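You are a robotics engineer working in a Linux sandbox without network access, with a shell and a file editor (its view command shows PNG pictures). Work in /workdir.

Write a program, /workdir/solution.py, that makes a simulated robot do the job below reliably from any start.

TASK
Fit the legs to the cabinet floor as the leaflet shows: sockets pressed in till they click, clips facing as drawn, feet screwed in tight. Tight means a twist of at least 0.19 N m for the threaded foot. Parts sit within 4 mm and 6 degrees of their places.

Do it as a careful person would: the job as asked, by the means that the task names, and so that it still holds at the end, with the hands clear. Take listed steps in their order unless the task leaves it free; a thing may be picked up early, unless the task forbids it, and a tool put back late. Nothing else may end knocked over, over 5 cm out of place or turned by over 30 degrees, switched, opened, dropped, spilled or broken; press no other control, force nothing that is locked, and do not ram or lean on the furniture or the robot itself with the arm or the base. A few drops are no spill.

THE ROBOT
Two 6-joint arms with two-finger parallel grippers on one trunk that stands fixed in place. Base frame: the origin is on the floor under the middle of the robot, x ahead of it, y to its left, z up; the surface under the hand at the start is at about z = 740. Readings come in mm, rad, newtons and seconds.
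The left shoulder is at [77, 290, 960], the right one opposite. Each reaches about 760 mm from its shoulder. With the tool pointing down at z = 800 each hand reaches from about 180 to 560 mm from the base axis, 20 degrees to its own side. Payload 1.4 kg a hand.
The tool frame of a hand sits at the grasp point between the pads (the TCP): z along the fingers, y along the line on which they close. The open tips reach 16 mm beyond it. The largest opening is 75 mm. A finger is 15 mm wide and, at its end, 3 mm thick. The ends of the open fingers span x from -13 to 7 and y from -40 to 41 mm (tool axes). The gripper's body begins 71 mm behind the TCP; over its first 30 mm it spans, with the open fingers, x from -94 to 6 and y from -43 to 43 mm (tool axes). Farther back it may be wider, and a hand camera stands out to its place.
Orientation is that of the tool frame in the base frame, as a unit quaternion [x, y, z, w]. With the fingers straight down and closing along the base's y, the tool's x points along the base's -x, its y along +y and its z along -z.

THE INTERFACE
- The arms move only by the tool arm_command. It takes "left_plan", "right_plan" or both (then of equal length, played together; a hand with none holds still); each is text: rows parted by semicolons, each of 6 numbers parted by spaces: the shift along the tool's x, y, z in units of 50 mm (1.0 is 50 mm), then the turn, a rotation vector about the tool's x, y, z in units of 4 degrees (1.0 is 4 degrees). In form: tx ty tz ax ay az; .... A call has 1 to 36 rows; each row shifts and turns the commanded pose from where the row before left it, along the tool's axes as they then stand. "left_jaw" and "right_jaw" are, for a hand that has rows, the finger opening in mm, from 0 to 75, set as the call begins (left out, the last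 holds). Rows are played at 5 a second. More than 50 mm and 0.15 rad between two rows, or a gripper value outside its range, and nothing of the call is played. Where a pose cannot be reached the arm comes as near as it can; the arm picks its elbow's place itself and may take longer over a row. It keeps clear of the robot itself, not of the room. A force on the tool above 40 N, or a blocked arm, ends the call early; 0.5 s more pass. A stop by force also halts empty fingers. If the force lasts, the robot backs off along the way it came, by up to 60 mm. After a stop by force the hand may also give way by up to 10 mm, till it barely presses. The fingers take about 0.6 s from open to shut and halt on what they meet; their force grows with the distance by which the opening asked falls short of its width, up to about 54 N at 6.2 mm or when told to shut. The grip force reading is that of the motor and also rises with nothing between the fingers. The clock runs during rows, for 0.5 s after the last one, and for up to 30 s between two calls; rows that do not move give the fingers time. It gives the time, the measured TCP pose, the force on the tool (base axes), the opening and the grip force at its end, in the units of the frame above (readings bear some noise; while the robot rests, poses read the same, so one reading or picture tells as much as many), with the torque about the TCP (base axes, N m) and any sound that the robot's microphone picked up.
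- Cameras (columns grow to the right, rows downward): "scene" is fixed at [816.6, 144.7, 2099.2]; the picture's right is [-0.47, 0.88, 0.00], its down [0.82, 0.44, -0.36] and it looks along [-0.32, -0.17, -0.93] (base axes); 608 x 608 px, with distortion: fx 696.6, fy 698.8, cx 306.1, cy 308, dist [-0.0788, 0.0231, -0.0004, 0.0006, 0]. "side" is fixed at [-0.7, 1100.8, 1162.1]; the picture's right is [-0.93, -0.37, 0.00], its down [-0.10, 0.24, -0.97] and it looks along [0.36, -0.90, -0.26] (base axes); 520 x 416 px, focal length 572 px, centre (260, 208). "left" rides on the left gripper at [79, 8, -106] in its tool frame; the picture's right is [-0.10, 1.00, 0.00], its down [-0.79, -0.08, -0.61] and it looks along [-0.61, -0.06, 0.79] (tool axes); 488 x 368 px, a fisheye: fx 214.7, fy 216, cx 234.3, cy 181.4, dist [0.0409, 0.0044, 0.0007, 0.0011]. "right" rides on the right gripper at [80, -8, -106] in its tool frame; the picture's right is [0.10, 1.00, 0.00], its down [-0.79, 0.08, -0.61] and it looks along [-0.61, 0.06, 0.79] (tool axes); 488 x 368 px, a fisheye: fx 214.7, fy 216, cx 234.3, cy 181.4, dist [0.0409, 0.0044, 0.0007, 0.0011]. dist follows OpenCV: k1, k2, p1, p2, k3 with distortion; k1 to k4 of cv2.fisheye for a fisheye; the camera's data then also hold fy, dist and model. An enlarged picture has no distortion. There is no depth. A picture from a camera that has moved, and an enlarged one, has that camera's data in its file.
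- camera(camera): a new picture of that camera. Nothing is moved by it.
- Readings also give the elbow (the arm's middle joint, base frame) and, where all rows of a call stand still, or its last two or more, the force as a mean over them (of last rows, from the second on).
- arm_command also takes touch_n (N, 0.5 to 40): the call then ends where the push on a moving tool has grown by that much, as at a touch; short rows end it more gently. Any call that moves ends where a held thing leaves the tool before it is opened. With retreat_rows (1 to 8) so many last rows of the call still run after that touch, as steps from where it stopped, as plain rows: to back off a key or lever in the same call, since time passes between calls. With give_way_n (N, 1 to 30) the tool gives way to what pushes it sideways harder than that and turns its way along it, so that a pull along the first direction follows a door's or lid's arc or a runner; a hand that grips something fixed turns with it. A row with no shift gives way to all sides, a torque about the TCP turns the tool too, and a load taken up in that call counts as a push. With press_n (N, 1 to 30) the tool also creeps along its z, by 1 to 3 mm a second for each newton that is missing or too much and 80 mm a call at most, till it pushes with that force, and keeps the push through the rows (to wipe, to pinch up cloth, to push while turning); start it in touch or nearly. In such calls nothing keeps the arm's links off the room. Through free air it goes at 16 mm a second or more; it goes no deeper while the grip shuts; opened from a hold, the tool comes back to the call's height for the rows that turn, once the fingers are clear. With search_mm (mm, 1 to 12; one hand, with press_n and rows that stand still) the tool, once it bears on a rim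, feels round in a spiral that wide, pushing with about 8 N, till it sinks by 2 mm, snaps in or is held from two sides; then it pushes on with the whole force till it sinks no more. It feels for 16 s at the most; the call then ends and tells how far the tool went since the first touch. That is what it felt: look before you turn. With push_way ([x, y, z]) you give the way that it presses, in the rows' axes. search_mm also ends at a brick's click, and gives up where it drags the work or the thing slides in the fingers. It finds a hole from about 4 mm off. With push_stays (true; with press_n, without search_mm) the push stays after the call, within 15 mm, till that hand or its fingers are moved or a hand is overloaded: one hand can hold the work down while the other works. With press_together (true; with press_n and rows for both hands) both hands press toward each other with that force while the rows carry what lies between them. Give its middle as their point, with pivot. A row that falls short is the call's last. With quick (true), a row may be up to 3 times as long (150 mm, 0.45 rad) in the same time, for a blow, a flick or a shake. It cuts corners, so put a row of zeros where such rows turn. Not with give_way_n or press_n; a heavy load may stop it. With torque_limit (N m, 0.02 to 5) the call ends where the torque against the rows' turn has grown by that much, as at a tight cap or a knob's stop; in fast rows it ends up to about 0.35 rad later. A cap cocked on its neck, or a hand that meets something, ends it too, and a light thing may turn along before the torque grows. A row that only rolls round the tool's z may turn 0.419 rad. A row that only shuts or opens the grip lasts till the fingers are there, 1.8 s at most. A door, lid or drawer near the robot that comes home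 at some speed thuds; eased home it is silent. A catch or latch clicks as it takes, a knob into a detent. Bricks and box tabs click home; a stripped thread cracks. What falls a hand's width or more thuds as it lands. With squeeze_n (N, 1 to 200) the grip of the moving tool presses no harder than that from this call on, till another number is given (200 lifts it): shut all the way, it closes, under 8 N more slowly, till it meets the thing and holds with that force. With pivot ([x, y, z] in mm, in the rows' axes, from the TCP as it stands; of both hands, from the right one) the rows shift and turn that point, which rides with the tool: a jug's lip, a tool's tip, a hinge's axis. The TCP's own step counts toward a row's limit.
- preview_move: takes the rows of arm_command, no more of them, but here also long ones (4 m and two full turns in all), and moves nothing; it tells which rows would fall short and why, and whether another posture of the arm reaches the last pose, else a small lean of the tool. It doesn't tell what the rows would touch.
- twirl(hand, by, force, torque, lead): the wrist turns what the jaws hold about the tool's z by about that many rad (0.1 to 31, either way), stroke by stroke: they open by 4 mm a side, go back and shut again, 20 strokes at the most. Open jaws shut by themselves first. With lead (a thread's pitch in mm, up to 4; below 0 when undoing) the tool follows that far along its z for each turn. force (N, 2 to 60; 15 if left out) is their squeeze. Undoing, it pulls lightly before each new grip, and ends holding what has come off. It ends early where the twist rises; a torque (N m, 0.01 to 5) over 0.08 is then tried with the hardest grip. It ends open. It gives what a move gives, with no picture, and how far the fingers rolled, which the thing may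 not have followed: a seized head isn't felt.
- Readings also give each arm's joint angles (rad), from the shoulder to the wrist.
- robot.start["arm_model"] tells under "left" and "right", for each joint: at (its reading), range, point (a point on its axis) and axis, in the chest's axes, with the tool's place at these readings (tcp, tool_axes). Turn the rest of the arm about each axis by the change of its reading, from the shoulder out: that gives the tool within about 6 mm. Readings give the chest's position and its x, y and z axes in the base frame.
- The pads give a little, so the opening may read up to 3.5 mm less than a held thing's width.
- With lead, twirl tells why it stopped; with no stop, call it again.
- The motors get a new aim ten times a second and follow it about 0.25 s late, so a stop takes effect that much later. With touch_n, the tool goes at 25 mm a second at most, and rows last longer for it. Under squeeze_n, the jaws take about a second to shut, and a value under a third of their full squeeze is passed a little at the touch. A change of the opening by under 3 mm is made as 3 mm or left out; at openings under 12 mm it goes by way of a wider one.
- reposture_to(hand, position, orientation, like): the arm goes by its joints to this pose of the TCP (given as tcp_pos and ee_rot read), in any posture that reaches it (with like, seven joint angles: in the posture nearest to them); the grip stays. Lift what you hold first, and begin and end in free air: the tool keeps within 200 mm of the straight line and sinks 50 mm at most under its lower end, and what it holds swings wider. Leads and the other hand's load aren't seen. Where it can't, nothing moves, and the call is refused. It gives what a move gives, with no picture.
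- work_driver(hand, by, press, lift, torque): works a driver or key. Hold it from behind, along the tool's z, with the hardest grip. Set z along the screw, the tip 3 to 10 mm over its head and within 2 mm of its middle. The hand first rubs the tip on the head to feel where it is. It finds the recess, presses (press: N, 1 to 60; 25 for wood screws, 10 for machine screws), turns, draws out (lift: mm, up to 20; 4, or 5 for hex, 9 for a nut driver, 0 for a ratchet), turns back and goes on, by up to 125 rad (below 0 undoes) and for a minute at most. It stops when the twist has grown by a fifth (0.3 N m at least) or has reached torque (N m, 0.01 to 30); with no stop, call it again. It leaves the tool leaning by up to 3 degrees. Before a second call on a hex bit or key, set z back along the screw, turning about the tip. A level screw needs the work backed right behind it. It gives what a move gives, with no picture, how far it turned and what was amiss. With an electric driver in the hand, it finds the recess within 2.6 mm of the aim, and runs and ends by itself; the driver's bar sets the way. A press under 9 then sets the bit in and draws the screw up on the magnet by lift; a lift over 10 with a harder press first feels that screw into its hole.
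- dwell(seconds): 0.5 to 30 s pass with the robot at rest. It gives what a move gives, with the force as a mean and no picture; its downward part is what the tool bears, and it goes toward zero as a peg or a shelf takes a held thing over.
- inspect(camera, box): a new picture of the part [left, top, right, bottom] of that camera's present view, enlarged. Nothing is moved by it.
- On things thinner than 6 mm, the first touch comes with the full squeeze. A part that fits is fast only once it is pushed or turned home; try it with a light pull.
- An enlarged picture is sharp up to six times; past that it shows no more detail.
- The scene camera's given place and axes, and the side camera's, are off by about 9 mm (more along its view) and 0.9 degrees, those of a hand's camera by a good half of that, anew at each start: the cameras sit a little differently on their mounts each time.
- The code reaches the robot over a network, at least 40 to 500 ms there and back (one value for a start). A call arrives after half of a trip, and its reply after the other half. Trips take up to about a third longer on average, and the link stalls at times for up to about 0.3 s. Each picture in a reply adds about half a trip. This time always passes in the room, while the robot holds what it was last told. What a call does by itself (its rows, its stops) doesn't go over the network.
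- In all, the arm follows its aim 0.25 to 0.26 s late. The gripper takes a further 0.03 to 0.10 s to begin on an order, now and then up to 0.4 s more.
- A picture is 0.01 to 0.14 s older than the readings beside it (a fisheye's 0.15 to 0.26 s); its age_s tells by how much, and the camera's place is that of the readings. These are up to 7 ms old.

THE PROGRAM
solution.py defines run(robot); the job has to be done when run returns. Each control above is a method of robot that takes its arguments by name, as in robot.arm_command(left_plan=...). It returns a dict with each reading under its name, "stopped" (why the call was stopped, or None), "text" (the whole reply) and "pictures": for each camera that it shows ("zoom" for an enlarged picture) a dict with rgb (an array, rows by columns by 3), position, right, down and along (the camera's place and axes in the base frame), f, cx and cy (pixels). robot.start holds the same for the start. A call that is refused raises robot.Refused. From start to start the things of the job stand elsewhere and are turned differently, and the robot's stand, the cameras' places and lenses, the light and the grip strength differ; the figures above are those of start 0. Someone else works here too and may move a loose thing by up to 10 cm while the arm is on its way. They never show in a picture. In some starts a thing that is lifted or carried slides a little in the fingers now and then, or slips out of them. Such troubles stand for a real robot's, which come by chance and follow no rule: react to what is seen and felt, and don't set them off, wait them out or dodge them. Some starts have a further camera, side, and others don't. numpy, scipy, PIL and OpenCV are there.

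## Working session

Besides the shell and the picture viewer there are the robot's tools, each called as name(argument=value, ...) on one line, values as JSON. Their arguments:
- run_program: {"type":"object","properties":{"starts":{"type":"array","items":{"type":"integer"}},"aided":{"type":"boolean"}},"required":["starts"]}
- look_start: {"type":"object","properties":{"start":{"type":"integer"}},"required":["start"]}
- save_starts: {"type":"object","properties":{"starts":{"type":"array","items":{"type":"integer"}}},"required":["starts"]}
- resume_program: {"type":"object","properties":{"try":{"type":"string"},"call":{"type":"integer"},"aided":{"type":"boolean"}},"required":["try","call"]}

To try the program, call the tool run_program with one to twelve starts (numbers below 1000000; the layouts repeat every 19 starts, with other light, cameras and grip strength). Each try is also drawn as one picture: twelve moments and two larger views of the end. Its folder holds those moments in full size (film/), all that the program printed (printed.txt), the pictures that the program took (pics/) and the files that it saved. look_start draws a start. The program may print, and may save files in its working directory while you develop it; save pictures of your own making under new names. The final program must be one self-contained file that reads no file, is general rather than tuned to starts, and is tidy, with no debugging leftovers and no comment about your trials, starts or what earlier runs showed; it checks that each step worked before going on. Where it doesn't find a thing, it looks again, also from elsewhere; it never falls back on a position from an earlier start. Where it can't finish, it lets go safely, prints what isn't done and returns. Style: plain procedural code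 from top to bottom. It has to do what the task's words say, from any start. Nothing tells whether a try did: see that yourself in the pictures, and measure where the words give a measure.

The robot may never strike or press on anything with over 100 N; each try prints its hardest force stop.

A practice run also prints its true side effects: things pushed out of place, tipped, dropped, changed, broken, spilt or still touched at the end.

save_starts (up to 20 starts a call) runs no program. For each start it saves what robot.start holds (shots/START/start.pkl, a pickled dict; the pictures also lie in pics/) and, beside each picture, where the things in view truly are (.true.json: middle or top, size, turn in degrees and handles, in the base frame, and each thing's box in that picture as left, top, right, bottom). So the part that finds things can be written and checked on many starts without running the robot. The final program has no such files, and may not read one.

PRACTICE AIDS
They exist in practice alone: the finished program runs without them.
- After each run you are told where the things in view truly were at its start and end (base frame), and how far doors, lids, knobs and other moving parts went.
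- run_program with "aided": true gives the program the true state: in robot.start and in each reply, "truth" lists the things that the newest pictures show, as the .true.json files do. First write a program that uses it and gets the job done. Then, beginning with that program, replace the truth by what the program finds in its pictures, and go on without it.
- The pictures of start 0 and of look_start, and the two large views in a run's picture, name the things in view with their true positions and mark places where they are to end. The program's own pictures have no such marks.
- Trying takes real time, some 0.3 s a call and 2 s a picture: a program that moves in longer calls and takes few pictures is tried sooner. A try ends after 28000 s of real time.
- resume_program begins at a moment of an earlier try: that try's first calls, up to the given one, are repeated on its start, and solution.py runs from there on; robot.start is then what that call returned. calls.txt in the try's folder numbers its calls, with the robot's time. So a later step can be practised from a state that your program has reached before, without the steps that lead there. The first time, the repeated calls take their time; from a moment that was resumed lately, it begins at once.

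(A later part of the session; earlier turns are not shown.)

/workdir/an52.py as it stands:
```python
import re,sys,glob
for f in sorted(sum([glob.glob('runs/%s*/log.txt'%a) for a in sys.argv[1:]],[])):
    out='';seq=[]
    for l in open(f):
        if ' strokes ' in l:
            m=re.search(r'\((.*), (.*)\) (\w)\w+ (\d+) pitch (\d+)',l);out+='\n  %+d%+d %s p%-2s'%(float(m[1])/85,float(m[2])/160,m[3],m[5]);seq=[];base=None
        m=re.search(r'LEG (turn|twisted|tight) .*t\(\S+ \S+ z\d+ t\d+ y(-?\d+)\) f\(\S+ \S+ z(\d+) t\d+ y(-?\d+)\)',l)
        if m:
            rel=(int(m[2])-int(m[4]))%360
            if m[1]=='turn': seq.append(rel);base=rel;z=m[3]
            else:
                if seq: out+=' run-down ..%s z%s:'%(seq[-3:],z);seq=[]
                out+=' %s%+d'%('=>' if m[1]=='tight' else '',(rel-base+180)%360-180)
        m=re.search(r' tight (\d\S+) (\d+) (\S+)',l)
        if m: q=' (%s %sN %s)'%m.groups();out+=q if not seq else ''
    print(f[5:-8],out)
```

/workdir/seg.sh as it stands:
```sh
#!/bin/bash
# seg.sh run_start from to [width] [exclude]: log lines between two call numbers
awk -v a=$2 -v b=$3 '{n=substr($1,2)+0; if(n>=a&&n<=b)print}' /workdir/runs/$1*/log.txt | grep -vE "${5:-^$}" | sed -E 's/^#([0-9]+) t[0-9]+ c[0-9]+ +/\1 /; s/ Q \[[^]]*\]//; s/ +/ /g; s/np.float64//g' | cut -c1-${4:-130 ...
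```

```bash
cd /workdir && free -m; cat /sys/fs/cgroup/memory.max /sys/fs/cgroup/memory.peak /sys/fs/cgroup/memory.events 2>/dev/null; dmesg 2>/dev/null | tail -3; ls -la --time-style=full-iso runs/052_start119 | head -20; ls -la --time-style=full-iso runs/052_start120/ck* | head -2; df -h /workdir | tail -1; cat src/i_find.py
```

```text
               total        used        free      shared  buff/cache   available
Mem:            3984         331        3703          13         146        3653
Swap:              0           0           0
total 1460
drwxr-xr-x   4 agent agent    4096 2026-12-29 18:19:00.251530392 +0000 .
drwxr-xr-x 108 agent agent    4096 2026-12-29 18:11:56.183514893 +0000 ..
-rw-r--r--   1 agent agent    1427 1970-01-01 00:00:00.000000000 +0000 calls.txt
drwxr-xr-x   2 agent agent    4096 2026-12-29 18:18:59.531530366 +0000 film
-rw-r--r--   1 agent agent 1350164 1970-01-01 00:00:00.000000000 +0000 film.png
-rw-r--r--   1 agent agent    6180 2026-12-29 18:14:26.523520387 +0000 log.txt
drwxr-xr-x   2 agent agent    4096 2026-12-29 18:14:26.365828397 +0000 pics
-rw-r--r--   1 agent agent       0 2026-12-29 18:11:53.735514803 +0000 printed.txt
-rw-r--r--   1 agent agent  110734 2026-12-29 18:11:53.418317803 +0000 solution.py
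-rw-r--r-- 1 agent agent 33766 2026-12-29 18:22:19.079033811 +0000 runs/052_start120/ck104.pkl
-rw-r--r-- 1 agent agent 37666 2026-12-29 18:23:19.922135064 +0000 runs/052_start120/ck132.pkl
/dev/vda        252G   13G   69G  16% /

CELL = 4.0

def tints(view):
    """For each pixel, from -1 to 1: whether it is of a black part, and whether of a clip. 0 is hidden by the other kind."""
    if "tints" not in view:
        v = np.log(cv2.GaussianBlur(view["rgb"].astype(np.float32), (0, 0), 0.8) + 10)
        x, y = np.meshgrid(np.arange(-125.0, 126, 10), np.arange(-430.0, 431, 10))
        uv = project(view, np.dstack([x, y, ground(x, y)]))
        wood = (sample(v, uv) - (ground(x, y) == FLOOR_Z)[..., None] * [0.2, 0.35, 0.52])[in_sight(view, uv)]
        wood = wood if len(wood) > 20 else np.log([[190.0, 165.0, 130.0]])
        r, g, b = np.moveaxis(v - np.median(wood - wood[:, :1], 0) - np.percentile(wood[:, 0], 60), -1, 0)
        black = np.clip(np.minimum.reduce([(b - np.minimum(1.2 * r + 0.22, 1.4 * r + 0.36)) / 0.08, -r / 0.15, (0.2 - g + (r + b) / 2) / 0.06]), -1, 1)
        orange = np.clip((r - 0.7 * g - 0.3 * b - np.interp(r, [-0.6, 0], [0.3, 0.13])) / 0.06, -1, 1)
        # Where the red is burnt out, a clip looks as pale as the wood.
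        orange = np.maximum(orange, np.clip(np.minimum((v[..., 0] - np.log(252)) / 0.04, (r - b) / 0.08), -1, 0))
        view["tints"] = np.dstack([np.maximum(black, np.minimum(orange, 0)), np.maximum(orange, np.minimum(black, 0))]).astype(np.float32)
    return view["tints"]

def facing(views, point):
    """The views that show this point well."""
    return [v for v in views if in_sight(v, project(v, point), 8) and (point - v["T"][:3, 3]) @ v["T"][:3, 2] > 20
            and np.linalg.norm(point - v["T"][:3, 3]) < 2.1 * v["f"][0]]

def tube_edges(eye, step):
    """A tube's outline but for its lower end, which a holder may hide, with the near edges of its grey band and its bore."""
    P, way, _ = outline(SHAPES["tube"], eye, DARK, step)
    edges = [(P[P[:, 2] > 11], way[P[:, 2] > 11])]
    out = drum(1, 0, 0, int(90 / step))[:int(90 / step)]
    for r, z, lighter, face in ((16, BAND_Z, UP + 0 * out, out), (BORE_R, HEIGHT["tube"], out, UP)):
        P = r * out + z * UP
        way = unit(np.cross(np.cross(UP, out), P - eye))
        ok = (np.sum(unit(eye - P) * face, 1) > 0.2) & (out @ unit(eye * [1, 1, 0]) > 0.3)
        edges.append((P[ok], (way * np.sign(np.sum(way * lighter, 1))[:, None])[ok]))
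    P, way = (np.vstack(e) for e in zip(*edges))
    return P, way, np.full(len(P), DARK)

def part_edges(kind, step=1.5):
    """A part's outline as a function of the eye, worked out anew only when the eye has moved round it."""
    known = []
    def edges_of(eye):
        for way, edges in known:
            if way @ unit(eye - MIDDLE[kind]) > 0.9993:
                return edges
        edges = tube_edges(eye, step) if kind == "tube" else outline(SHAPES[kind], eye, ORANGE if kind == "clip" else DARK, step)
        known.append((unit(eye - MIDDLE[kind]), edges))
        return known[-1][1]
    return edges_of

def colour_at(view, kind, T):
    """The tints of the pixels that would show the part."""
    return tints(view)[cv2.erode(paint(view, SHAPES[kind], T), np.ones((3, 3))) > view.get("hidden", 0), int(kind == "clip")]

def band_shows(views, T):
    """Whether a tube's grey band is where T has it, rather than its black end or the bare top beyond that."""
    contrasts = []
    for view in views:
        eye = moved(np.linalg.inv(T), view["T"][:3, 3])
        way = turn(np.multiply.outer(np.linspace(-0.8, 0.8, 9), UP)) @ unit(eye * [1, 1, 0])
        aside = np.broadcast_to(24 * np.cross(UP, way[4]), way.shape)
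        uv = project(view, moved(T, np.array([16 * way, 16 * way, aside, -aside]) + np.multiply.outer([[98], [80], [98], [98]], UP)))
        if in_sight(view, uv[:2]).all() and np.hypot(*eye[:2]) > 0.25 * abs(eye[2] - 90):
            band, shaft, *beside = np.log(np.median(sample(view["rgb"], uv), 1) + 10)
            contrasts.append([np.mean(band - shaft), np.abs(beside - band).max(1).min()])
    to_shaft, to_top = np.median(contrasts, 0) if contrasts else (1, 1)
    return to_shaft > 0.5 and (to_top > 0.2 or abs(T[2, 2]) > 0.5)

def stands_out(views, kind, T):
    """From 0 to 1: how far the pictures have the part's colour where it would lie, and not all round it."""
    inside, around = [np.zeros(1)], [np.zeros(1)]
    for view in views:
        mask = paint(view, SHAPES[kind], T)
        rim = cv2.dilate(mask, np.ones((11, 11))) - cv2.dilate(mask, np.ones((5, 5))) > view.get("hidden", 0)
        inside.append(colour_at(view, kind, T))
        around.append(tints(view)[rim, int(kind == "clip")] <= 0)
    return np.clip(np.concatenate(inside).mean() + 0.3, 0, 1) * min(1.5 * np.concatenate(around).mean(), 1)

def fit_part(views, kind, T, doubt, reaches):
    """Fits a part's pose, nudged about its middle in the floor's axes. Gives the pose and how well it is seen, from 0 to 1."""
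    at = frame(p=moved(T, MIDDLE[kind]))
    place = lambda x: at @ nudge(x) @ np.linalg.inv(at) @ T
    x, matched, seen, _ = fit_edges(views, part_edges(kind), place, np.maximum(doubt, 1e-4), reaches, None, 0.4)
    share = matched / (seen + 40) * stands_out(views, kind, place(x))
    return place(x), share if kind != "tube" or band_shows(views, place(x)) else 0.55 * share

def fit_resting(views, kind, T, thorough):
    """Fits a part that may slide and turn on its top. A thorough fit starts from other headings and places too."""
    at = frame(p=moved(T, MIDDLE[kind]))
    starts = [(0, 0)]
    if thorough and (kind == "clip") == (abs(T[2, 2]) > 0.9):
        starts += [(by, along) for by in (0, 180) for along in (-15, 15)] * (kind == "tube")
        starts += [(by, 0) for by in (25, -25, 50, -50, 75, -75, 180, 150, -150, 110, -110)]
    fits = []
    for by, along in starts:
        start = at @ frame(turn(np.radians(by) * UP), along * T[:3, 2]) @ np.linalg.inv(at) @ T
        fits.append(fit_part(views, kind, start, [5, 5, 0, 0, 0, 0.3], (8, 6, 4, 3, 3)))
        if fits[-1][1] > 0.7:
            break
    return max(fits, key=lambda fit: fit[1])

def best_of(views, rivals, thorough):
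    """The one among rival guesses at a place that fits the pictures best, set free of its rest if that fits much better."""
    shown = facing(views, middle(rivals[0]))
    for g in rivals:
        g["T"], g["share"] = fit_resting(shown, g["kind"], g["T"], thorough)
    best = dict(max(rivals, key=lambda g: g["share"]))
    T, share = fit_part(shown, best["kind"], best["T"], [5, 5, 6, 0.3, 0.3, 0.3], (12, 9, 6, 4, 3, 3))
    if share > best["share"] + 0.12 and (np.linalg.norm(T[2, :3] - best["T"][2, :3]) > 0.14 or abs(T[2, 3] - best["T"][2, 3]) > 11):
        best.update(T=T, share=share if share > 0.6 else best["share"], rest=None)
    if best["kind"] == "tube" and best["T"][2, 2] > 0.5 and not band_shows(shown, best["T"]):
        best["T"] = best["T"] @ frame(turn([0, np.pi, 0]), HEIGHT["tube"] * UP)
    best["rivals"] = [(g["kind"], g["rest"], round(float(g["merit"]), 2), round(float(g["share"]), 2)) for g in sorted(rivals, key=lambda g: -g["share"])[:2]]  #DEV
    return best

def vote_on_room(views, xs, ys):
    """How far the pictures agree that each cell over the bench holds a black part, or a clip."""
    x, y, z = np.meshgrid(xs, ys, CELL * (np.arange(28) + 0.5), indexing="ij")
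    P = np.stack([x, y, z + ground(x, y)], -1).astype(np.float32)
    votes, count = np.zeros(x.shape + (2,), np.float32), np.zeros(x.shape, np.float32)
    for view in views:
        near = np.linalg.norm(P[:, :, 0] - view["T"][:3, 3], axis=-1) < 2.1 * view["f"][0]
        near &= in_sight(dict(view, hidden=np.zeros(view["rgb"].shape[:2])), project(view, P[:, :, 7]), -40)
        if near.any():
            uv = project(view, P[near])
            ok = in_sight(view, uv)
            grown = cv2.dilate(tints(view), np.ones((3, 3)))
            votes[near] += ok[..., None] * np.vstack([sample(grown, piece) for piece in np.array_split(uv, 4) if len(piece)])
            count[near] += ok
    return votes / np.maximum(count + 0.5, 2.5)[..., None]

def match_rests(room, kind, rest):
    """For a part resting in this way over each cell: how well it fills the room that was voted for, at its best heading."""
    cells = np.stack(np.meshgrid(np.arange(-15, 16), np.arange(-15, 16), np.arange(28), indexing="ij"), -1)
    room = np.pad(np.moveaxis(room, 2, 0), ((0, 0), (18, 18), (18, 18)), constant_values=-0.3)
    _, nx, ny = np.array(room.shape) - 36
    headings = np.arange(0, 2 * np.pi, np.pi / 12) if kind == "clip" or rest[1] % 180 else np.zeros(1)
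    T = resting(kind, rest, z=0)
    P = (cells + [0, 0, 0.5]) * CELL
    depth = outside_by(kind, moved(np.linalg.inv(T), P))
    body = depth < 0
    beside = (depth > 5) & (depth < 9) & body.any((0, 1)) & ~(depth < 4).any(2, keepdims=True)
    some = lambda points, n: points[np.random.default_rng(0).permutation(len(points))[:n]]
    body, beside = some(P[body & (depth > -7)], 60), some(P[beside], 40)
    merits = []
    for heading in headings:
        mean = lambda points: sum(room[k, i:i + nx, j:j + ny] for i, j, k in np.round(
            points @ turn(heading * UP).T / CELL + [18, 18, -0.5]).astype(int)) / len(points)
        merits.append(mean(body) - 0.35 * (mean(beside) + 1))
    return np.max(merits, 0), headings[np.argmax(merits, 0)]

def overlap(a, b):
    inner = moved(np.linalg.inv(b["T"]) @ a["T"], np.vstack([0.75 * V + 0.25 * V.mean(0) for V in SHAPES[a["kind"]]]))
    return np.linalg.norm(middle(a) - middle(b)) < 20 or np.mean(outside_by(b["kind"], inner) < -1) > 0.1

def hiding(views, parts):
    """Copies of the views in which these parts' pixels don't count."""
    for view in views:
        layers(view), tints(view)
    pieces = [moved(p["T"], V) for p in parts for V in SHAPES[p["kind"]]]
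    return [dict(view, hidden=view.get("hidden", 0) | paint(view, pieces, grow=2)) for view in views]

def guess_parts(views):
    """Rough poses of whatever may be a part on the bench, the likeliest first."""
    xs, ys = np.arange(-200, 310, CELL), np.arange(-470, 470, CELL)
    room = vote_on_room(views, xs, ys)
    guesses = []
    for kind in SHAPES:
        for rest in RESTS[kind]:
            merit, heading = match_rests(room[..., int(kind == "clip")], kind, rest)
            merit = merit.astype(np.float32)
            for i, j in np.argwhere((merit >= cv2.dilate(merit, np.ones((7, 7)))) & (merit > 0.05)):
                guesses.append({"kind": kind, "rest": rest, "merit": merit[i, j], "at": np.array([xs[i], ys[j]]),
                                "T": resting(kind, rest, heading[i, j], xs[i], ys[j])})
    taken = [faces(moved(WORLD["bench"], V)) for V in FIXTURES[:4]]
    return sorted((g for g in guesses if min((F @ np.r_[middle(g), 1]).max() for F in taken) > 0), key=lambda g: -g["merit"])

def find_parts(views, known):
    """Finds the loose parts that the views show beside the known ones: first the plain ones, then those still wanted."""
    guesses, found, doubtful = guess_parts(views), [], []
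    views = hiding(views, known)
    wanted = lambda g: sum(p["kind"] == g["kind"] for p in known + found) < 4 and not any(overlap(g, p) for p in known + found)
    guesses = [g for g in guesses if wanted(g)]
    while guesses and len(doubtful) < 50:
        first = guesses[0]
        rivals = list({(g["kind"], g["rest"]): g for g in guesses[::-1] if np.linalg.norm(g["at"] - first["at"]) < 25
                       and (g["kind"] == "clip") == (first["kind"] == "clip")}.values())
        guesses = [g for g in guesses if not any(g is r for r in rivals)]
        best = best_of(views, rivals, False)
        if best["share"] > 0.7:
            found.append(best)
            guesses = [g for g in guesses if wanted(g)]
            views = hiding(views, [best])
        else:
            doubtful.append(rivals)
    doubtful = [[g for g in rivals if wanted(g) and g["merit"] + g["share"] > 0.3] for rivals in doubtful]
    for best in sorted((best_of(views, rivals, True) for rivals in doubtful if rivals), key=lambda g: -g["share"]):
        if best["share"] > 0.22 and wanted(best):
            found.append(best)
    return found
```

```bash
cd /workdir && python3 rb.py 052_start1[12][57] | cut -c1-190; python3 rb.py 052_start120 | cut -c1-190
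```

```text
runs/052_start115/log.txt 
#372 -1+1 U rT n8 d2.1,-1.0 |f0,-1[-0.6 -0.3 -1.6] r12/t0/-67 |f0,0[-0.3 1.9 -1.7] r12/t1/-1 => r11/t0/-34 r14/t13/-1 ; t0 y146 t13 y-91
#404 -1+1 L lP n5 d1.3,1.0 |f0,-1[-1.3 -0.9 0.4] r11/t0/-37 |f0,-1[-1. 1.5 2.5] r11/t0/-3 => r11/t0/-4 r14/t14/+22 ; t0 y176 t14 y-68
#431 -1+1 U rP n4 d2.9,-1.0 |f0,0[-1.9 -1.5 -0.9] r12/t0/+21 |f0,0[0.2 1.7 -3.2] r11/t0/+12 => r12/t0/-4 r11/t0/+11 ; t0 y176 t0 y-79
#457 -1+1 L lP n2 d0.5,-1.0 |f0,0[0.8 1.1 -0.9] r12/t0/-4 |f0,0[-0.9 1.2 0.2] r12/t0/+0 => r12/t0/+0 r14/t15/+15 ; t0 y-180 t15 y-75 JOG0>-77
#490 -1+1 U rP n3 d2.1,2.0 |f0,0[-2.9 -0.4 2.9] r11/t0/+13 |f0,0[-1.2 1. 2.6] r11/t0/+12 => r12/t0/+1 r11/t0/+12 ; t0 y-179 t0 y-78
#523 -1+1 U rP n3 d1.3,-1.0 |f0,0[-1.5 0.7 -0.9] r11/t0/+12 |f0,0[-0. 2.3 -2.6] r11/t0/+11 => r12/t0/+1 r11/t0/+11 ; t0 y-179 t0 y-79
#551 -1+1 U rT n3 d1.3,-1.0 |f0,0[-0.2 0.8 -2. ] r11/t0/+11 |f1,0[-1.7 1. -0.1] r11/t2/+6 => r12/t0/+1 r12/t0/+7 ; t0 y-179 t0 y-83
#580 -1+1 U rP n2 d1.3,-1.0 |f0,0[-1. 0.2 -0.6] r12/t0/+7 |f0,0[-0.5 1.3 -1.4] r12/t0/+7 => r12/t0/+1 r12/t0/+7 ; t0 y-179 t0 y-83
#607 -1+1 U rT n2 d1.3,-1.0 |f0,0[0. 0.4 -1.2] r12/t0/+7 |f1,0[-0.8 -0.5 -0.6] r11/t1/+5 => r12/t0/+1 r12/t0/+8 ; t0 y-179 t0 y-82
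#636 -1+1 U rP n2 d1.3,0.0 |f0,0[-1.2 0.5 -0.8] r12/t0/+8 |f0,0[-0.3 2.5 -0.7] r12/t0/+8 => r12/t0/+1 r12/t0/+8 ; t0 y-179 t0 y-82
#667 -1+1 U rT n2 d2.1,-1.0 |f0,0[-1.2 1.1 -1.2] r12/t0/+8 |f0,0[-1.3 0.1 -1. ] r12/t0/+1 => r12/t0/+1 r12/t0/+2 ; t0 y-179 t0 y-88
#696 t1671 c92 TRIAL END JOG0>-88 ; t0 y-179 t0 y-88
#721 t1750 c94 TRIAL END JOG-17>-97 ; t0 y-180 t14 y-97 JOG0>-99
#756 -1+1 U rP n2 d2.1,2.0 |f0,0[-2. 0.4 2.9] r12/t0/-8 |f0,0[-1.5 0.7 0.4] r12/t3/-7 => r13/t0/+0 r12/t3/-7 ; t0 y-180 t3 y-97
#785 -1+1 U rP n2 d2.9,0.0 |f0,0[-2.8 -0.8 0.3] r12/t0/-7 |f0,0[-2.7 0.6 -1.3] r12/t0/-2 => r13/t0/+0 r12/t0/-2 ; t0 y-180 t0 y-92
#814 t1992 c99 TRIAL END JOG0>-96 ; t0 y180 t15 y-96 JOG0>-99
#849 -1+1 U rP n2 d0.5,-1.0 |f0,0[-0.1 0.5 -1.3] r13/t10/-9 |f0,0[-0.7 0.3 -1.4] r12/t2/-8 => r13/t0/-1 r12/t2/-8 ; t0 y179 t2 y-98
#876 -1+1 U rP n2 d1.3,0.0 |f0,0[-0.6 0. 0.3] r12/t2/-8 |f0,0[-1.8 0.7 -0.5] r12/t1/-7 => r13/t0/-1 r12/t1/-7 ; t0 y179 t1 y-97
#904 -1+1 U rT n2 d2.1,0.0 |f0,0[-1.5 -0.2 0.8] r12/t1/-8 |f3,-1[-0.4 0.9 -1.3] r12/t4/+0 => r12/t0/+4 r14/t10/+0
runs/052_start127/log.txt 
#347 t720 c83 STOP stopped in row 6 (left hand): the arm was blocked; the commanded pose is now the measured one [] ; t2 y80 t13 y149
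#393 -1+1 U lP n14 d0.5,1.0 |f2,-3[0.3 1.1 0.3] r14/t12/+240 |f2,-4[2.4 -1. 2.7] r11/t6/-31 => r13/t2/-95 r11/t7/-30 ; t2 y85 t7 y-120
#421 -1+1 U lP n5 d1.3,0.0 |f2,-4[0.6 0.9 -0.3] r11/t7/-30 |f2,-3[-0.2 -1. -1.2] r13/t10/-23 => r13/t2/-95 r13/t10/-23 ; t2 y85 t10 y-113
#443 -1+1 U rT n4 d2.9,1.0 |f2,-3[-2.2 -0.5 2.5] r11/t5/-24 |f2,-3[-0.5 0.8 -0.9] r12/t10/-6 => r13/t2/-96 r13/t14/-6 ; t2 y84 t14 y-96
#474 -1+1 L lT n11 d1.3,1.0 |f0,-3[1.1 0.3 -0.5] r11/t2/-98 |f2,-4[0. -1.2 0.8] r12/t2/-22 => r12/t2/-21 r14/t12/+48
#494 t1037 c96 SETBACK there is no clear way for the arm ; t2 y159 t12 y-42
#511 -1+1 U lT n7 d2.9,-1.0 |f4,-1[-0.8 2.2 -0.8] r12/t5/+50 |f3,-3[-2.9 1.3 -0.1] r11/t3/+7 => r16/t2/-35 r11/t7/+6 ; t2 y145 t7 y-84
#538 -1+1 L lT n5 d2.1,0.0 |f1,-3[-1.6 -1. 0.4] r11/t2/-40 |f1,-3[-2. -0.4 -1. ] r11/t2/-18 => r11/t2/-18 r14/t10/+36 ; t2 y162 t10 y-54
#578 -1+1 U rP n5 d0.5,0.0 |f2,-3[0.9 -0.3 -0.3] r13/t2/+34 |f2,-2[2.2 1.7 -4.1] r11/t4/+17 => r13/t2/-20 r12/t5/+16 ; t2 y160 t5 y-74
#613 -1+1 L lT n4 d1.3,-1.0 |f2,-3[-0.9 -1.9 -0.4] r12/t2/-20 |f2,-3[-1.9 0.1 -0.4] r10/t2/-11 => r10/t2/-11 r14/t8/+29 ; t2 y169 t8 y-61
#640 -1+1 U lP n4 d2.9,1.0 |f4,-1[-2.1 1.6 3.3] r11/t2/+29 |f4,-3[-2.7 0.8 2.9] r11/t2/+11 => r13/t2/-12 r13/t14/+9 ; t2 y168 t14 y-81
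#667 -1+1 L lP n3 d0.5,2.0 |f2,-2[-0.4 -1.7 5.3] r13/t2/-12 |f2,-4[-1.2 1.5 1. ] r11/t3/-7 => r11/t2/-7 r14/t14/+13 ; t2 y173 t14 y-77
#692 -1+1 L lP n2 d1.3,0.0 |f2,-3[-1.6 -0.6 3. ] r11/t2/-7 |f2,-3[-2.1 3.5 -0.7] r11/t2/-3 => r11/t2/-4 r14/t14/+16 ; t2 y176 t14 y-74
#716 -1+1 L rP n2 d2.9,0.0 |f2,-3[-1.2 0.8 -0.2] r11/t2/-4 |f2,-3[-3.1 0.8 -0.7] r11/t2/-4 => r11/t2/-4 r14/t14/+16 ; t2 y176 t14 y-74 JOG0>-73
#758 -1+1 U lT n3 d1.3,2.0 |f2,-3[-1.8 2.4 4.8] r12/t4/+18 |f2,-3[-1. -0.2 1.9] r13/t9/+13 => r12/t2/-2 r14/t15/+13 ; t2 y178 t15 y-77 JOG0>-77
#800 -1+1 U rT n3 d1.3,-1.0 |f2,-2[-0.8 -0.8 1.3] r11/t6/+11 |f4,-2[0.1 0.9 -2.9] r11/t11/+6 => r12/t2/-5 r12/t14/+6 ; t2 y175 t14 y-84
#833 -1+1 L lP n2 d2.1,-1.0 |f2,-3[-2.2 -1.6 -0.4] r11/t2/-8 |f2,-4[-2.5 2. -3. ] r11/t2/-1 => r11/t2/+0 r13/t15/+13 ; t2 y180 t15 y-77 JOG0>-76
#871 -1+1 U rT n3 d2.1,-1.0 |f2,-2[-0.5 1.7 -1.3] r12/t9/+14 |f6,-1[-1.5 4.9 -1.8] r10/t10/+11 => r12/t2/+1 r13/t16/+12 ; t2 y-179 t16 y-78 JOG0>-77
#912 -1+1 U lP n3 d2.9,-1.0 |f2,-2[-1.6 -0.3 0.1] r11/t12/+10 |f2,-3[-3. -3.5 -1.7] r11/t5/+2 => r13/t2/-1 r12/t10/+5
runs/052_start120/log.txt 
#141 t284 c63 SETBACK a clip isn't rightly between the fingers
#392 -1+1 U lP n8 d2.9,-1.0 |f1,-1[-1.5 -0.2 -2.6] r11/t5/-60 |f3,-1[-1.9 0.9 -1.4] r10/t2/-1 => r14/t0/-32 r13/t13/+0 ; t0 y148 t13 y-90
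#417 -1+1 L lP n5 d2.1,0.0 |f0,-2[-1.6 -0.1 -0. ] r11/t2/-33 |f1,-3[-1.9 1.2 -0.9] r11/t2/+2 => r11/t0/+1 r14/t15/+37 ; t0 y-179 t15 y-53
#443 -1+1 U rP n5 d2.1,0.0 |f1,0[-0.1 -0.8 -1.6] r11/t1/+35 |f2,0[0.7 1.5 -3.3] r10/t1/+11 => r12/t0/+1 r13/t15/+10 ; t0 y-179 t15 y-80 JOG0>-80
#483 -1+1 U lP n3 d1.3,1.0 |f4,0[-2.5 2.1 6.3] r10/t8/+10 |f0,0[-0.9 -3. 1. ] r12/t1/-5 => r12/t0/+2 r13/t9/-5 ; t0 y-178 t9 y-95 JOG0>-99
#519 -1+1 U rP n2 d2.1,2.0 |f2,-1[-1.2 -0.7 2.3] r11/t0/-9 |f1,0[-1.4 -0.7 1.9] r11/t1/-8 => r12/t0/+1 r12/t0/-8 ; t0 y-179 t0 y-98
#545 -1+1 U rP n2 d1.3,2.0 |f0,0[-0.4 0.1 0.9] r12/t0/-8 |f0,0[-0.5 -0.1 0.6] r12/t0/-1 => r12/t0/+1 r12/t0/+0 ; t0 y-179 t0 y-90
#572 t1311 c117 TRIAL END JOG0>-91 ; t0 y-179 t9 y-91 JOG0>-92
#607 -1+1 U lP n2 d2.1,1.0 |f0,0[-1.6 -0.8 -0. ] r12/t1/-2 => r12/t0/+1 r13/t7/-3 ; t0 y-179 t7 y-93 JOG0>-96
#640 -1+1 U rP n2 d2.9,0.0 |f1,0[-0.8 -0.8 -0.5] r11/t0/-7 |f2,0[-1.1 -0.4 -0. ] r11/t1/-3 => r12/t0/+2 r13/t7/+0 ; t0 y-178 t7 y-90 JOG0>-91
#679 -1+1 U lT n2 d1.3,1.0 |f0,0[-1. -0.1 -0.3] r12/t0/+0 => r12/t0/+2 r12/t0/+0 ; t0 y-178 t14 y-91 JOG0>-91
#711 -1+1 U lP n2 d0.5,1.0 |f0,0[-0.5 0.5 1.6] r12/t2/+0 => r13/t0/+2 r12/t2/+0 ; t0 y-178 t2 y-90
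#737 t1662 c129 TRIAL END JOG-17>-102 ; t0 y-178 t16 y-102 JOG0>-103
#772 -1+1 U lT n3 d1.3,1.0 |f0,0[-0.2 -0.8 0.1] r12/t6/-14 |f1,0[-0.5 -1.7 0.9] r11/t0/-5 => r13/t0/+2 r12/t10/-4 ; t1 y-179 t13 y-98 JOG0>-100
#809 -1+1 U lP n2 d0.5,-1.0 |f0,1[1. -0.6 -2.4] r13/t15/-11 |f1,1[-0.5 -0.2 -1.1] r12/t8/-2 => r12/t1/+3 r12/t9/-3 ; t1 y-177 t9 y-93 JOG0>-97
#844 -1+1 U rP n2 d0.5,1.0 |f0,1[0.6 0.1 0.3] r12/t4/-6 |f1,1[0.5 -0.5 0.8] r11/t1/-5 => r13/t1/+4 r12/t9/-4 ; t1 y-176 t9 y-94
#869 -1+1 L lT n2 d1.3,-1.0 |f0,-1[-0.3 0.7 -0.7] r12/t1/+4 |f0,0[-0.6 0.6 -1.5] r12/t1/-1 => r12/t1/-1 r13/t16/-11 ; t1 y179 t16 y-101 JOG0>-103
#904 -1+1 U lP n3 d0.5,0.0 |f2,0[-1.5 1.4 2.7] r10/t2/-12 |f2,1[-1.2 0.2 0.4] r11/t1/-4 => r13/t1/+1 r13/t9/-5
```

```bash
cd /workdir && for s in 132 129 130 114; do python3 rb.py 052_start$s | cut -c1-160; done
```

```text
runs/052_start132/log.txt 
#79 t146 c51 SETBACK a socket is no longer where it was
#341 -1-1 L rT n9 d0.5,-1.0 |f-1,0[-0.8 -0.7 -0.1] r12/t1/+237 |f2,-2[-1.3 2.7 1.1] r11/t2/-51 => r12/t0/-49 ; t14 y-140
#364 -1-1 L lT n3 d0.5,1.0 |f0,0[-0.2 0.6 2.3] r13/t11/-51 |f0,0[0.3 -1.3 -0. ] r12/t1/-48 => r12/t1/-48 ; t1 y-138
#393 -1-1 L rP n4 d2.9,-1.0 |f0,-1[-2.3 -2.2 -1. ] r11/t0/-50 |f0,-1[-1.2 5.5 -0.6] r11/t0/-19 => r11/t0/-19 ; t0 y-109
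#415 -1-1 L lP n3 d0.5,1.0 |f0,-1[-2. -0.5 -0.2] r11/t0/-19 |f0,-1[-0.7 -2.9 -1. ] r11/t0/-16 => r11/t0/-15 ; t0 y-105 JOG15>-90 ; t15 y-90 JOG0>-89 ; t15 y-89 
#503 t1044 c94 SETBACK a clip doesn't stay as drawn ; t16 y-88 JOG-2>-87 ; t16 y-87 JOG-3>-88 ; t16 y-88 JOG-2>-89 ; t16 y-89 JOG-1>-89 ; t17 y-89 JOG-1>-89 ; t
#643 t1277 c102 SETBACK a clip doesn't stay as drawn ; t17 y-90 JOG-0>-90 ; t17 y-90 JOG0>-90 ; t17 y-90 JOG-0>-89 ; t17 y-89 JOG-1>-89 ; t17 y-89 JOG-0>-90 ; t
#783 t1509 c110 SETBACK a clip doesn't stay as drawn ; t17 y-90 JOG-0>-90 ; t17 y-90 JOG-0>-89 ; t17 y-89 JOG-0>-89 ; t17 y-89 JOG-0>-89 ; t17 y-89 JOG-0>-90 ; 
runs/052_start129/log.txt 
#79 t149 c37 SETBACK a socket is no longer where it was
#393 -1-1 L rP n18 d1.3,-1.0 |f-1,0[-0.4 -1.2 -1.4] r10/t0/+195 |f0,-1[0.1 2.4 1.7] r11/t0/-13 => r12/t0/-13 ; t0 y-103
#420 -1-1 L rP n3 d2.1,2.0 |f0,-1[-2.3 -1. 2.9] r11/t0/-13 |f0,-1[0.1 2.8 2.9] r12/t0/-11 => r12/t0/-11 ; t0 y-101
#441 -1-1 L lP n3 d2.9,0.0 |f0,-1[-2.2 0.3 -1.1] r12/t0/-12 |f1,0[-2.3 -1.9 -2.4] r12/t0/-7 => r12/t0/-6 ; t0 y-96
#468 -1-1 L rP n2 d0.5,2.0 |f0,0[-1.4 0.5 1.7] r12/t0/-6 |f0,0[-0.4 1.7 2.8] r12/t0/-6 => r12/t0/-6 ; t0 y-96
#488 -1-1 L lP n2 d2.9,1.0 |f0,0[-2.5 -0.5 1.6] r12/t0/-7 |f1,0[-2.7 -2.1 -0.9] r12/t0/-2 => r12/t0/-1 ; t0 y-91
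#517 t1145 c72 TRIAL END JOG0>-91 ; t14 y-91
#537 -1-1 L rP n2 d2.9,2.0 |f0,0[-2.5 0.2 2.5] r12/t1/-1 => r12/t0/-1 ; t0 y-91
#556 t1242 c75 TRIAL END JOG-17>-103 ; t14 y-103
#576 -1-1 L rP n3 d1.3,2.0 |f0,0[-1.6 0.1 1.1] r12/t3/-14 |f0,0[-0.7 2.2 1.8] r12/t0/-7 => r12/t0/-7 ; t0 y-97
#596 -1-1 L lP n2 d2.1,2.0 |f0,0[-1.6 0. 0.2] r12/t1/-8 |f0,0[-2.2 -0.9 0.6] r12/t0/-5 => r12/t0/-5 ; t0 y-95
#621 -1-1 L rP n2 d0.5,2.0 |f0,0[-0.8 0.1 1.4] r12/t0/-5 |f0,0[-0.2 2. 2.2] r12/t0/-5 => r12/t0/-5 ; t0 y-95
#642 t1439 c81 TRIAL END JOG0>-94 ; t16 y-94
#662 -1-1 L rP n2 d2.9,2.0 |f0,0[-2.5 -0.3 2. ] r12/t0/-4 |f0,0[-2. 1.5 2.3] r12/t0/-4 => r12/t0/-4 ; t0 y-94
#682 t1543 c85 TRIAL END JOG-17>-98 ; t14 y-98
#702 -1-1 L rP n2 d2.1,1.0 |f0,0[-2. 0. 1.4] r12/t0/-8 |f0,-1[-2.1 0.1 1.3] r12/t0/-5 => r12/t0/-5 ; t0 y-95
#721 -1-1 L lP n2 d2.1,0.0 |f0,-1[-1.7 -0.4 -1.7] r12/t3/-5 |f0,-1[-2.1 -2.3 -1.9] r12/t0/-4 => r12/t0/-3 ; t0 y-93
#748 t1703 c88 TRIAL END JOG0>-92 ; t16 y-92
#768 -1-1 L rP n2 d0.5,-1.0 |f0,0[-1.6 -1. 0.5] r13/t4/-2 |f0,0[0.3 2.2 0.7] r12/t3/-2 => r12/t3/-2 ; t3 y-92
#790 t1804 c92 TRIAL END JOG-17>-99 ; t15 y-99
#810 -1-1 L rP n2 d0.5,0.0 |f0,0[-1.5 -1. 0.5] r13/t5/-9 |f0,0[0.7 1.1 1.4] r13/t9/-8 => r14/t11/-8 ; t11 y-98
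#829 -1-1 L lP n2 d2.1,2.0 |f0,0[-1.7 0.1 2.2] r12/t2/-9 |f0,0[-1.9 -0.9 0.7] r12/t0/-5 => r12/t0/-5 ; t0 y-95
#853 -1-1 L rP n2 d2.1,0.0 |f0,0[-1.8 -0.3 -0.6] r12/t0/-4 |f0,0[-1.9 1.3 1.1] r12/t0/-4 => r12/t0/-4 ; t0 y-94
#873 t1991 c97 TRIAL END JOG0>-95 ; t14 y-95
#893 -1-1 L rP n2 d2.9,-1.0 |f0,0[-2.5 -0.7 -0.6] r12/t0/-6 |f0,0[-2.6 1.6 -0.5] r12/t0/-3 => r12/t0/-3
runs/052_start130/log.txt 
#150 t286 c41 SETBACK a clip is no longer where it was JOG103>179
#433 +1+1 L lP n2 d2.9,0.0 |f-1,-1[-1.7 -2.3 2.1] r11/t0/-3 => r11/t0/-3 ; t0 y177
#453 t958 c71 TRIAL END JOG0>176 ; t15 y176
#473 +1+1 L lP n2 d1.3,2.0 |f0,-1[-1.9 -0.5 2.2] r11/t0/-2 |f0,-1[-1.1 2.3 -0.7] r11/t0/-2 => r11/t0/-2 ; t0 y178
#496 t1048 c73 TRIAL END JOG-17>170 ; t16 y170
#516 +1+1 L lT n3 d2.9,0.0 |f0,-1[-1.4 2. -1.3] r11/t0/-9 |f0,-1[-1.6 0.1 -0.2] r11/t0/-7 => r11/t0/-5 ; t0 y175
#539 +1+1 L lT n2 d0.5,2.0 |f0,-1[-0.6 -1.2 1.7] r11/t0/-5 |f0,-1[0.1 -0.3 1.5] r11/t0/-4 => r11/t0/-4 ; t0 y176
#562 t1191 c76 TRIAL END JOG0>174 ; t14 y174
#587 +1+1 L lP n2 d2.9,1.0 |f-1,-1[-2.4 -2.3 3.2] r12/t4/-7 |f-1,0[-2.2 0.7 -0.9] r12/t0/+1 => r12/t0/+1 ; t0 y-179
#613 t1297 c77 TRIAL END JOG-17>173 ; t16 y173
#633 +1+1 L lT n2 d0.5,0.0 |f0,0[-0.7 3.2 -3.8] r12/t0/-6 |f0,0[-0.2 1.7 -2.6] r12/t0/-5 => r12/t0/-4 ; t0 y176
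#657 t1398 c79 TRIAL END JOG0>174 ; t16 y174
#677 +1+1 L lP n2 d0.5,2.0 |f0,0[-0.2 -1.2 2.7] r13/t11/-6 |f0,0[-0.4 0.9 0.7] r12/t0/-6 => r12/t0/-6 ; t0 y174
#700 +1+1 L lP n2 d2.1,0.0 |f0,0[-2. -0.7 -0.6] r12/t0/-6 |f0,0[-1.8 2.4 -2.6] r12/t0/+0 => r12/t0/+0 ; t0 y180
#723 t1520 c82 TRIAL END JOG-17>163 ; t14 y163
#743 +1+1 L lP n3 d2.1,2.0 |f-1,-1[-1.7 0.5 1.4] r12/t3/-18 |f-1,0[-1.1 0.1 1.5] r12/t0/-9 => r12/t0/-9 ; t0 y171
#766 +1+1 L lP n2 d1.3,1.0 |f-1,0[-1.3 0.2 0.4] r12/t0/-8 |f-1,0[-1.3 -0.1 -0.2] r12/t0/-7 => r12/t0/-8 ; t0 y172
#788 +1+1 L lP n2 d0.5,0.0 |f-1,0[0.4 -0.6 -0.3] r12/t0/-8 |f-1,0[0. 1. -1.2] r12/t0/-8 => r12/t0/-8 ; t0 y172
#811 +1+1 L lP n2 d2.9,0.0 |f-1,0[-1.9 2.1 -2.4] r12/t2/-8 |f-1,0[-1.8 2.4 -3. ] r12/t0/-3 => r12/t0/-3 ; t0 y177
#835 t1706 c86 TRIAL END JOG0>176 ; t16 y176
#855 +1+1 L lT n2 d0.5,-1.0 |f-1,0[-0.5 -0.3 0.5] r12/t0/-5 |f-1,0[-0.1 1.4 -3.5] r12/t1/-3 => r12/t0/+0 ; t0 y180
#880 t1810 c88 TRIAL END JOG-17>166 ; t15 y166
#900 +1+1 L lP n3 d1.3,1.0 |f-1,0[-0.8 3.1 -1.8] r12/t5/-14 |f-1,0[0.6 0.6 0.6] r12/t0/-15 => r12/t0/-15
runs/052_start114/log.txt 
#317 +1+1 L rP n4 d2.1,2.0 |f0,0[-2.2 -0.9 2.5] r13/t6/-109 |f-1,0[0.6 -1.9 -0.2] r11/t0/-87 => r11/t0/-87 ; t0 y93 JOG86>136 ; t14 y136 JOG43>157 ; t15 y157
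#381 +1+1 L lP n4 d1.3,1.0 |f0,0[-0.8 -0.8 0.9] r12/t1/-23 |f0,-1[-0.9 0.1 3. ] r11/t0/-13 => r11/t0/-13 ; t0 y167
#403 +1+1 L lP n3 d1.3,0.0 |f0,-1[-0.7 -0.4 0.5] r11/t0/-13 |f0,-1[-1.4 0.2 -0.8] r11/t0/-13 => r11/t0/-13 ; t0 y167
#423 +1+1 L lP n3 d0.5,2.0 |f0,-1[-0.7 0.2 1.2] r11/t0/-13 |f0,-1[-0.9 1.5 1. ] r11/t0/-13 => r11/t0/-13 ; t0 y167
#445 +1+1 L lT n3 d0.5,0.0 |f0,-1[-1.2 -0.4 0.7] r11/t0/-14 |f0,-1[-0.5 1. -1.6] r11/t0/-6 => r11/t0/-6
#463 t971 c69 SETBACK there is no clear way for the arm ; t0 y174
#474 +1+1 L rP n2 d0.5,-1.0 |f0,-1[0.4 1.1 -2.1] r11/t0/-6 |f0,-1[-0.8 -1. -0.3] r11/t1/-4 => r11/t0/-5 ; t0 y175
#499 +1+1 L lT n2 d2.1,1.0 |f0,-1[-0.6 0.4 -1.1] r11/t0/-4 |f0,-1[-0.9 -0.9 1.1] r11/t0/-3 => r11/t0/-3 ; t0 y177
#526 t1142 c73 TRIAL END JOG0>176 ; t14 y176
#547 +1+1 L lP n2 d0.5,0.0 |f0,0[0.3 -0.5 -0.3] r13/t14/-4 |f0,-1[-0.7 -1.8 2.6] r12/t5/-4 => r12/t5/-4 ; t5 y176
#568 +1+1 L rP n2 d2.9,1.0 |f0,-2[-0.8 0.4 2.1] r11/t2/-5 |f0,-1[-0.8 0.2 1.4] r11/t1/-1 => r11/t0/-1 ; t0 y179
#597 t1314 c77 TRIAL END JOG-17>175 ; t16 y175
#617 +1+1 L lT n2 d1.3,-1.0 |f0,-1[-0.8 -1.3 -0.3] r11/t0/-6 |f0,-1[-0.4 -0.6 -1.3] r11/t0/-5 => r11/t0/-4 ; t0 y176
#640 +1+1 L lP n2 d2.9,-1.0 |f0,-1[-2.2 -1.1 0.6] r11/t0/-4 |f0,-1[-2.2 -1.8 0.7] r11/t0/-2 => r11/t0/+0 ; t0 y180
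#663 t1463 c80 TRIAL END JOG0>178 ; t15 y178
#684 +1+1 L lP n2 d1.3,0.0 |f0,0[-1.3 -0. -0.2] r12/t3/-2 |f0,0[-0.9 -0.6 1.1] r12/t0/-2 => r12/t0/-2 ; t0 y178
#708 t1568 c82 TRIAL END JOG-17>162 ; t15 y162
#728 +1+1 L lP n3 d2.9,-1.0 |f0,-1[-2.2 -1.6 -0.1] r12/t1/-20 |f0,-1[-2.4 -0.1 -1. ] r11/t0/-6 => r11/t0/-7 ; t0 y173
#749 +1+1 L lP n2 d2.1,-1.0 |f0,-1[-2.4 -0.6 0.2] r11/t0/-7 |f0,-1[-2.5 -1.1 1.6] r11/t0/-3 => r11/t0/-3 ; t15 y177
#767 +1+1 L rP n2 d0.5,0.0 |f0,0[0.5 0.3 -0. ] r12/t0/-3 |f0,-1[0.3 0.4 0. ] r11/t0/+0 => r11/t0/+0 ; t0 y180
#794 t1760 c87 TRIAL END JOG0>178 ; t16 y178
#814 +1+1 L lP n2 d2.9,1.0 |f0,-1[-1.7 -0.3 0.3] r11/t1/-2 => r11/t0/-2 ; t0 y178
#834 t1858 c89 TRIAL END JOG-17>167 ; t15 y167
#854 +1+1 L lP n3 d0.5,1.0 |f0,0[-0.7 -1.1 1.1] r12/t6/-15 |f0,0[-1.3 0.6 0.3] r11/t0/-12 => r11/t0/-12 ; t0 y168
#873 +1+1 L lP n3 d2.1,2.0 |f0,-1[-2. 0.5 2.2] r11/t1/-12 |f0,-1[-1.4 0.3 1.7] r11/t0/-11 => r11/t0/-11 ; t0 y169
#894 +1+1 L lP n3 d2.9,0.0 |f0,-1[-2.2 -0.3 0.6] r11/t2/-12 |f0,-1[-2. 0.7 -0.4] r11/t0/+1 => r11/t0/+0
```

```bash
cd /workdir && ./seg.sh 052_start127 335 385 150 'look|settle|floor|socket \[|CLIP'; python3 an52.py 052 2>&1 | tail -30
```

```text
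339 lean l [-78.8 150.9 874.5] F [-3.4, 4.6, 29.7] w 55.3 
340 tight 5.0 36 0.26 l [-81.4 151.2 878.1] F [1.1, 0.1, 31.2] w 55.3 
341 LEG twisted c(8 11 z800 t0 y149) c(-7 9 z811 t11 y-143) t(2 -2 z773 t4 y74) f(3 -5 z847 t4 y19)
347 STOP stopped in row 6 (left hand): the arm was blocked; the commanded pose is now the measured one []
347 lean l [-80.1 150.3 883.8] F [5.3, -4.1, 7.4] w 55.1 : the arm was blocked; the commanded pose is now the measured one 
353 lean l [-78. 153.9 877.3] F [-2.6, 3.5, 29.0] w 54.9 
354 tight 5.8 32 0.30 l [-78.4 152.4 881.4] F [-1.4, 2.0, 27.0] w 54.9 
355 LEG twisted c(13 6 z800 t0 y121) c(0 12 z812 t8 y-166) t(3 -2 z773 t5 y37) f(6 -4 z846 t5 y-21)
361 lean l [-78.3 150.4 877. ] F [-4.0, 3.8, 28.0] w 54.2 
362 tight 6.6 32 0.34 l [-80.2 152.6 879.3] F [-0.5, -0.4, 28.1] w 54.2 
363 LEG twisted c(14 4 z800 t1 y114) c(1 11 z812 t8 y-174) t(3 -3 z773 t5 y4) f(5 -6 z846 t5 y-61)
369 lean l [-76.1 150. 876.8] F [-5.5, 5.5, 30.1] w 54.2 
370 tight 7.4 32 0.48 l [-75.7 148.2 878.1] F [1.0, -0.6, 27.1] w 54.2 
371 LEG twisted c(15 -2 z799 t4 y85) c(9 9 z811 t10 y157) t(3 -3 z773 t7 y-36) f(7 -8 z845 t7 y-101)
377 lean l [-75.7 149.4 874.6] F [-13.5, 10.5, 31.0] w 54.7 
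378 tight 7.4 32 0.50 l [-73.1 145.1 878.6] F [1.6, 0.0, 28.2] w 54.7 
379 LEG twisted c(16 -4 z798 t4 y83) c(11 8 z811 t9 y155) t(6 -5 z773 t10 y-76) f(11 -11 z845 t10 y-140)
384 LEG tight c(14 -3 z799 t2 y80) c(8 11 z812 t13 y149) t(1 -1 z774 t2 y-79) f(2 -3 z849 t2 y-143)
384 CHECKPOINT 384 done 17
052_start114 
  +1+1 l p30 run-down ..[209, 310, 351] z848: +6 (5.8 23N 0.31) +7 (6.6 23N 0.29) +9 (7.4 23N 0.41) +14 (7.4 23N 0.42) +14 =>+15
052_start115 
  -1+1 l p0  run-down ..[22, 169, 188] z848: +17 (5.8 36N 0.34) +22 (6.6 36N 0.40) +23 (6.6 36N 0.38) +23 =>+23
052_start116 
  -1-1 r p0  run-down ..[172, 320, 332] z849: +16 (5.8 36N 0.31) +22 (6.6 36N 0.24) +22 (7.4 36N 0.30) +22 (8.2 36N 0.33) +22 =>+22
052_start119 
052_start120 
  -1+1 l p0  run-down ..[235, 24, 33] z848: +13 (5.8 36N 0.29) +22 (6.6 36N 0.27) +21 (7.4 36N 0.29) +21 (8.2 36N 0.34) +21 =>+22
052_start122 
  -1+1 l p0  run-down ..[164, 315, 318] z849: +16 (5.8 36N 0.47) +23 (5.8 36N 0.39) +23 =>+23
052_start126 
  +1+1 l p45 run-down ..[258, 7, 78] z849: +22 (5.0 20N 0.39) +22 =>+21
052_start127 
  -1+1 l p0  run-down ..[241, 31, 41] z849: +14 (5.8 32N 0.30) +17 (6.6 32N 0.34) +24 (7.4 32N 0.48) +24 (7.4 32N 0.50) +23 =>+23
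052_start128 
  -1-1 r p0  run-down ..[176, 326, 330] z848: +15 (5.8 36N 0.32) +21 (6.6 36N 0.32) +21 (7.4 36N 0.32) +21 (8.2 36N 0.36) +21 =>+21
052_start129 
  -1-1 r p0  run-down ..[155, 303, 320] z848: +14 (5.8 36N 0.41) +20 (5.8 36N 0.33) +21 (6.6 36N 0.35) +20 (7.4 36N 0.40) +21 (7.4 36N 0.42) +20 =>+21
052_start130 
  +1+1 l p30 run-down ..[268, 9, 61] z847: +6 (5.8 23N 0.31) +6 (6.6 23N 0.34) +9 (7.4 23N 0.37) +9 (8.2 23N 0.38) +12 =>+11
052_start132 
  -1-1 r p0  run-down ..[26, 175, 183] z849: +20 (5.8 36N 0.35) +23 (6.6 36N 0.41) +23 (6.6 36N 0.37) +23 =>+23
```

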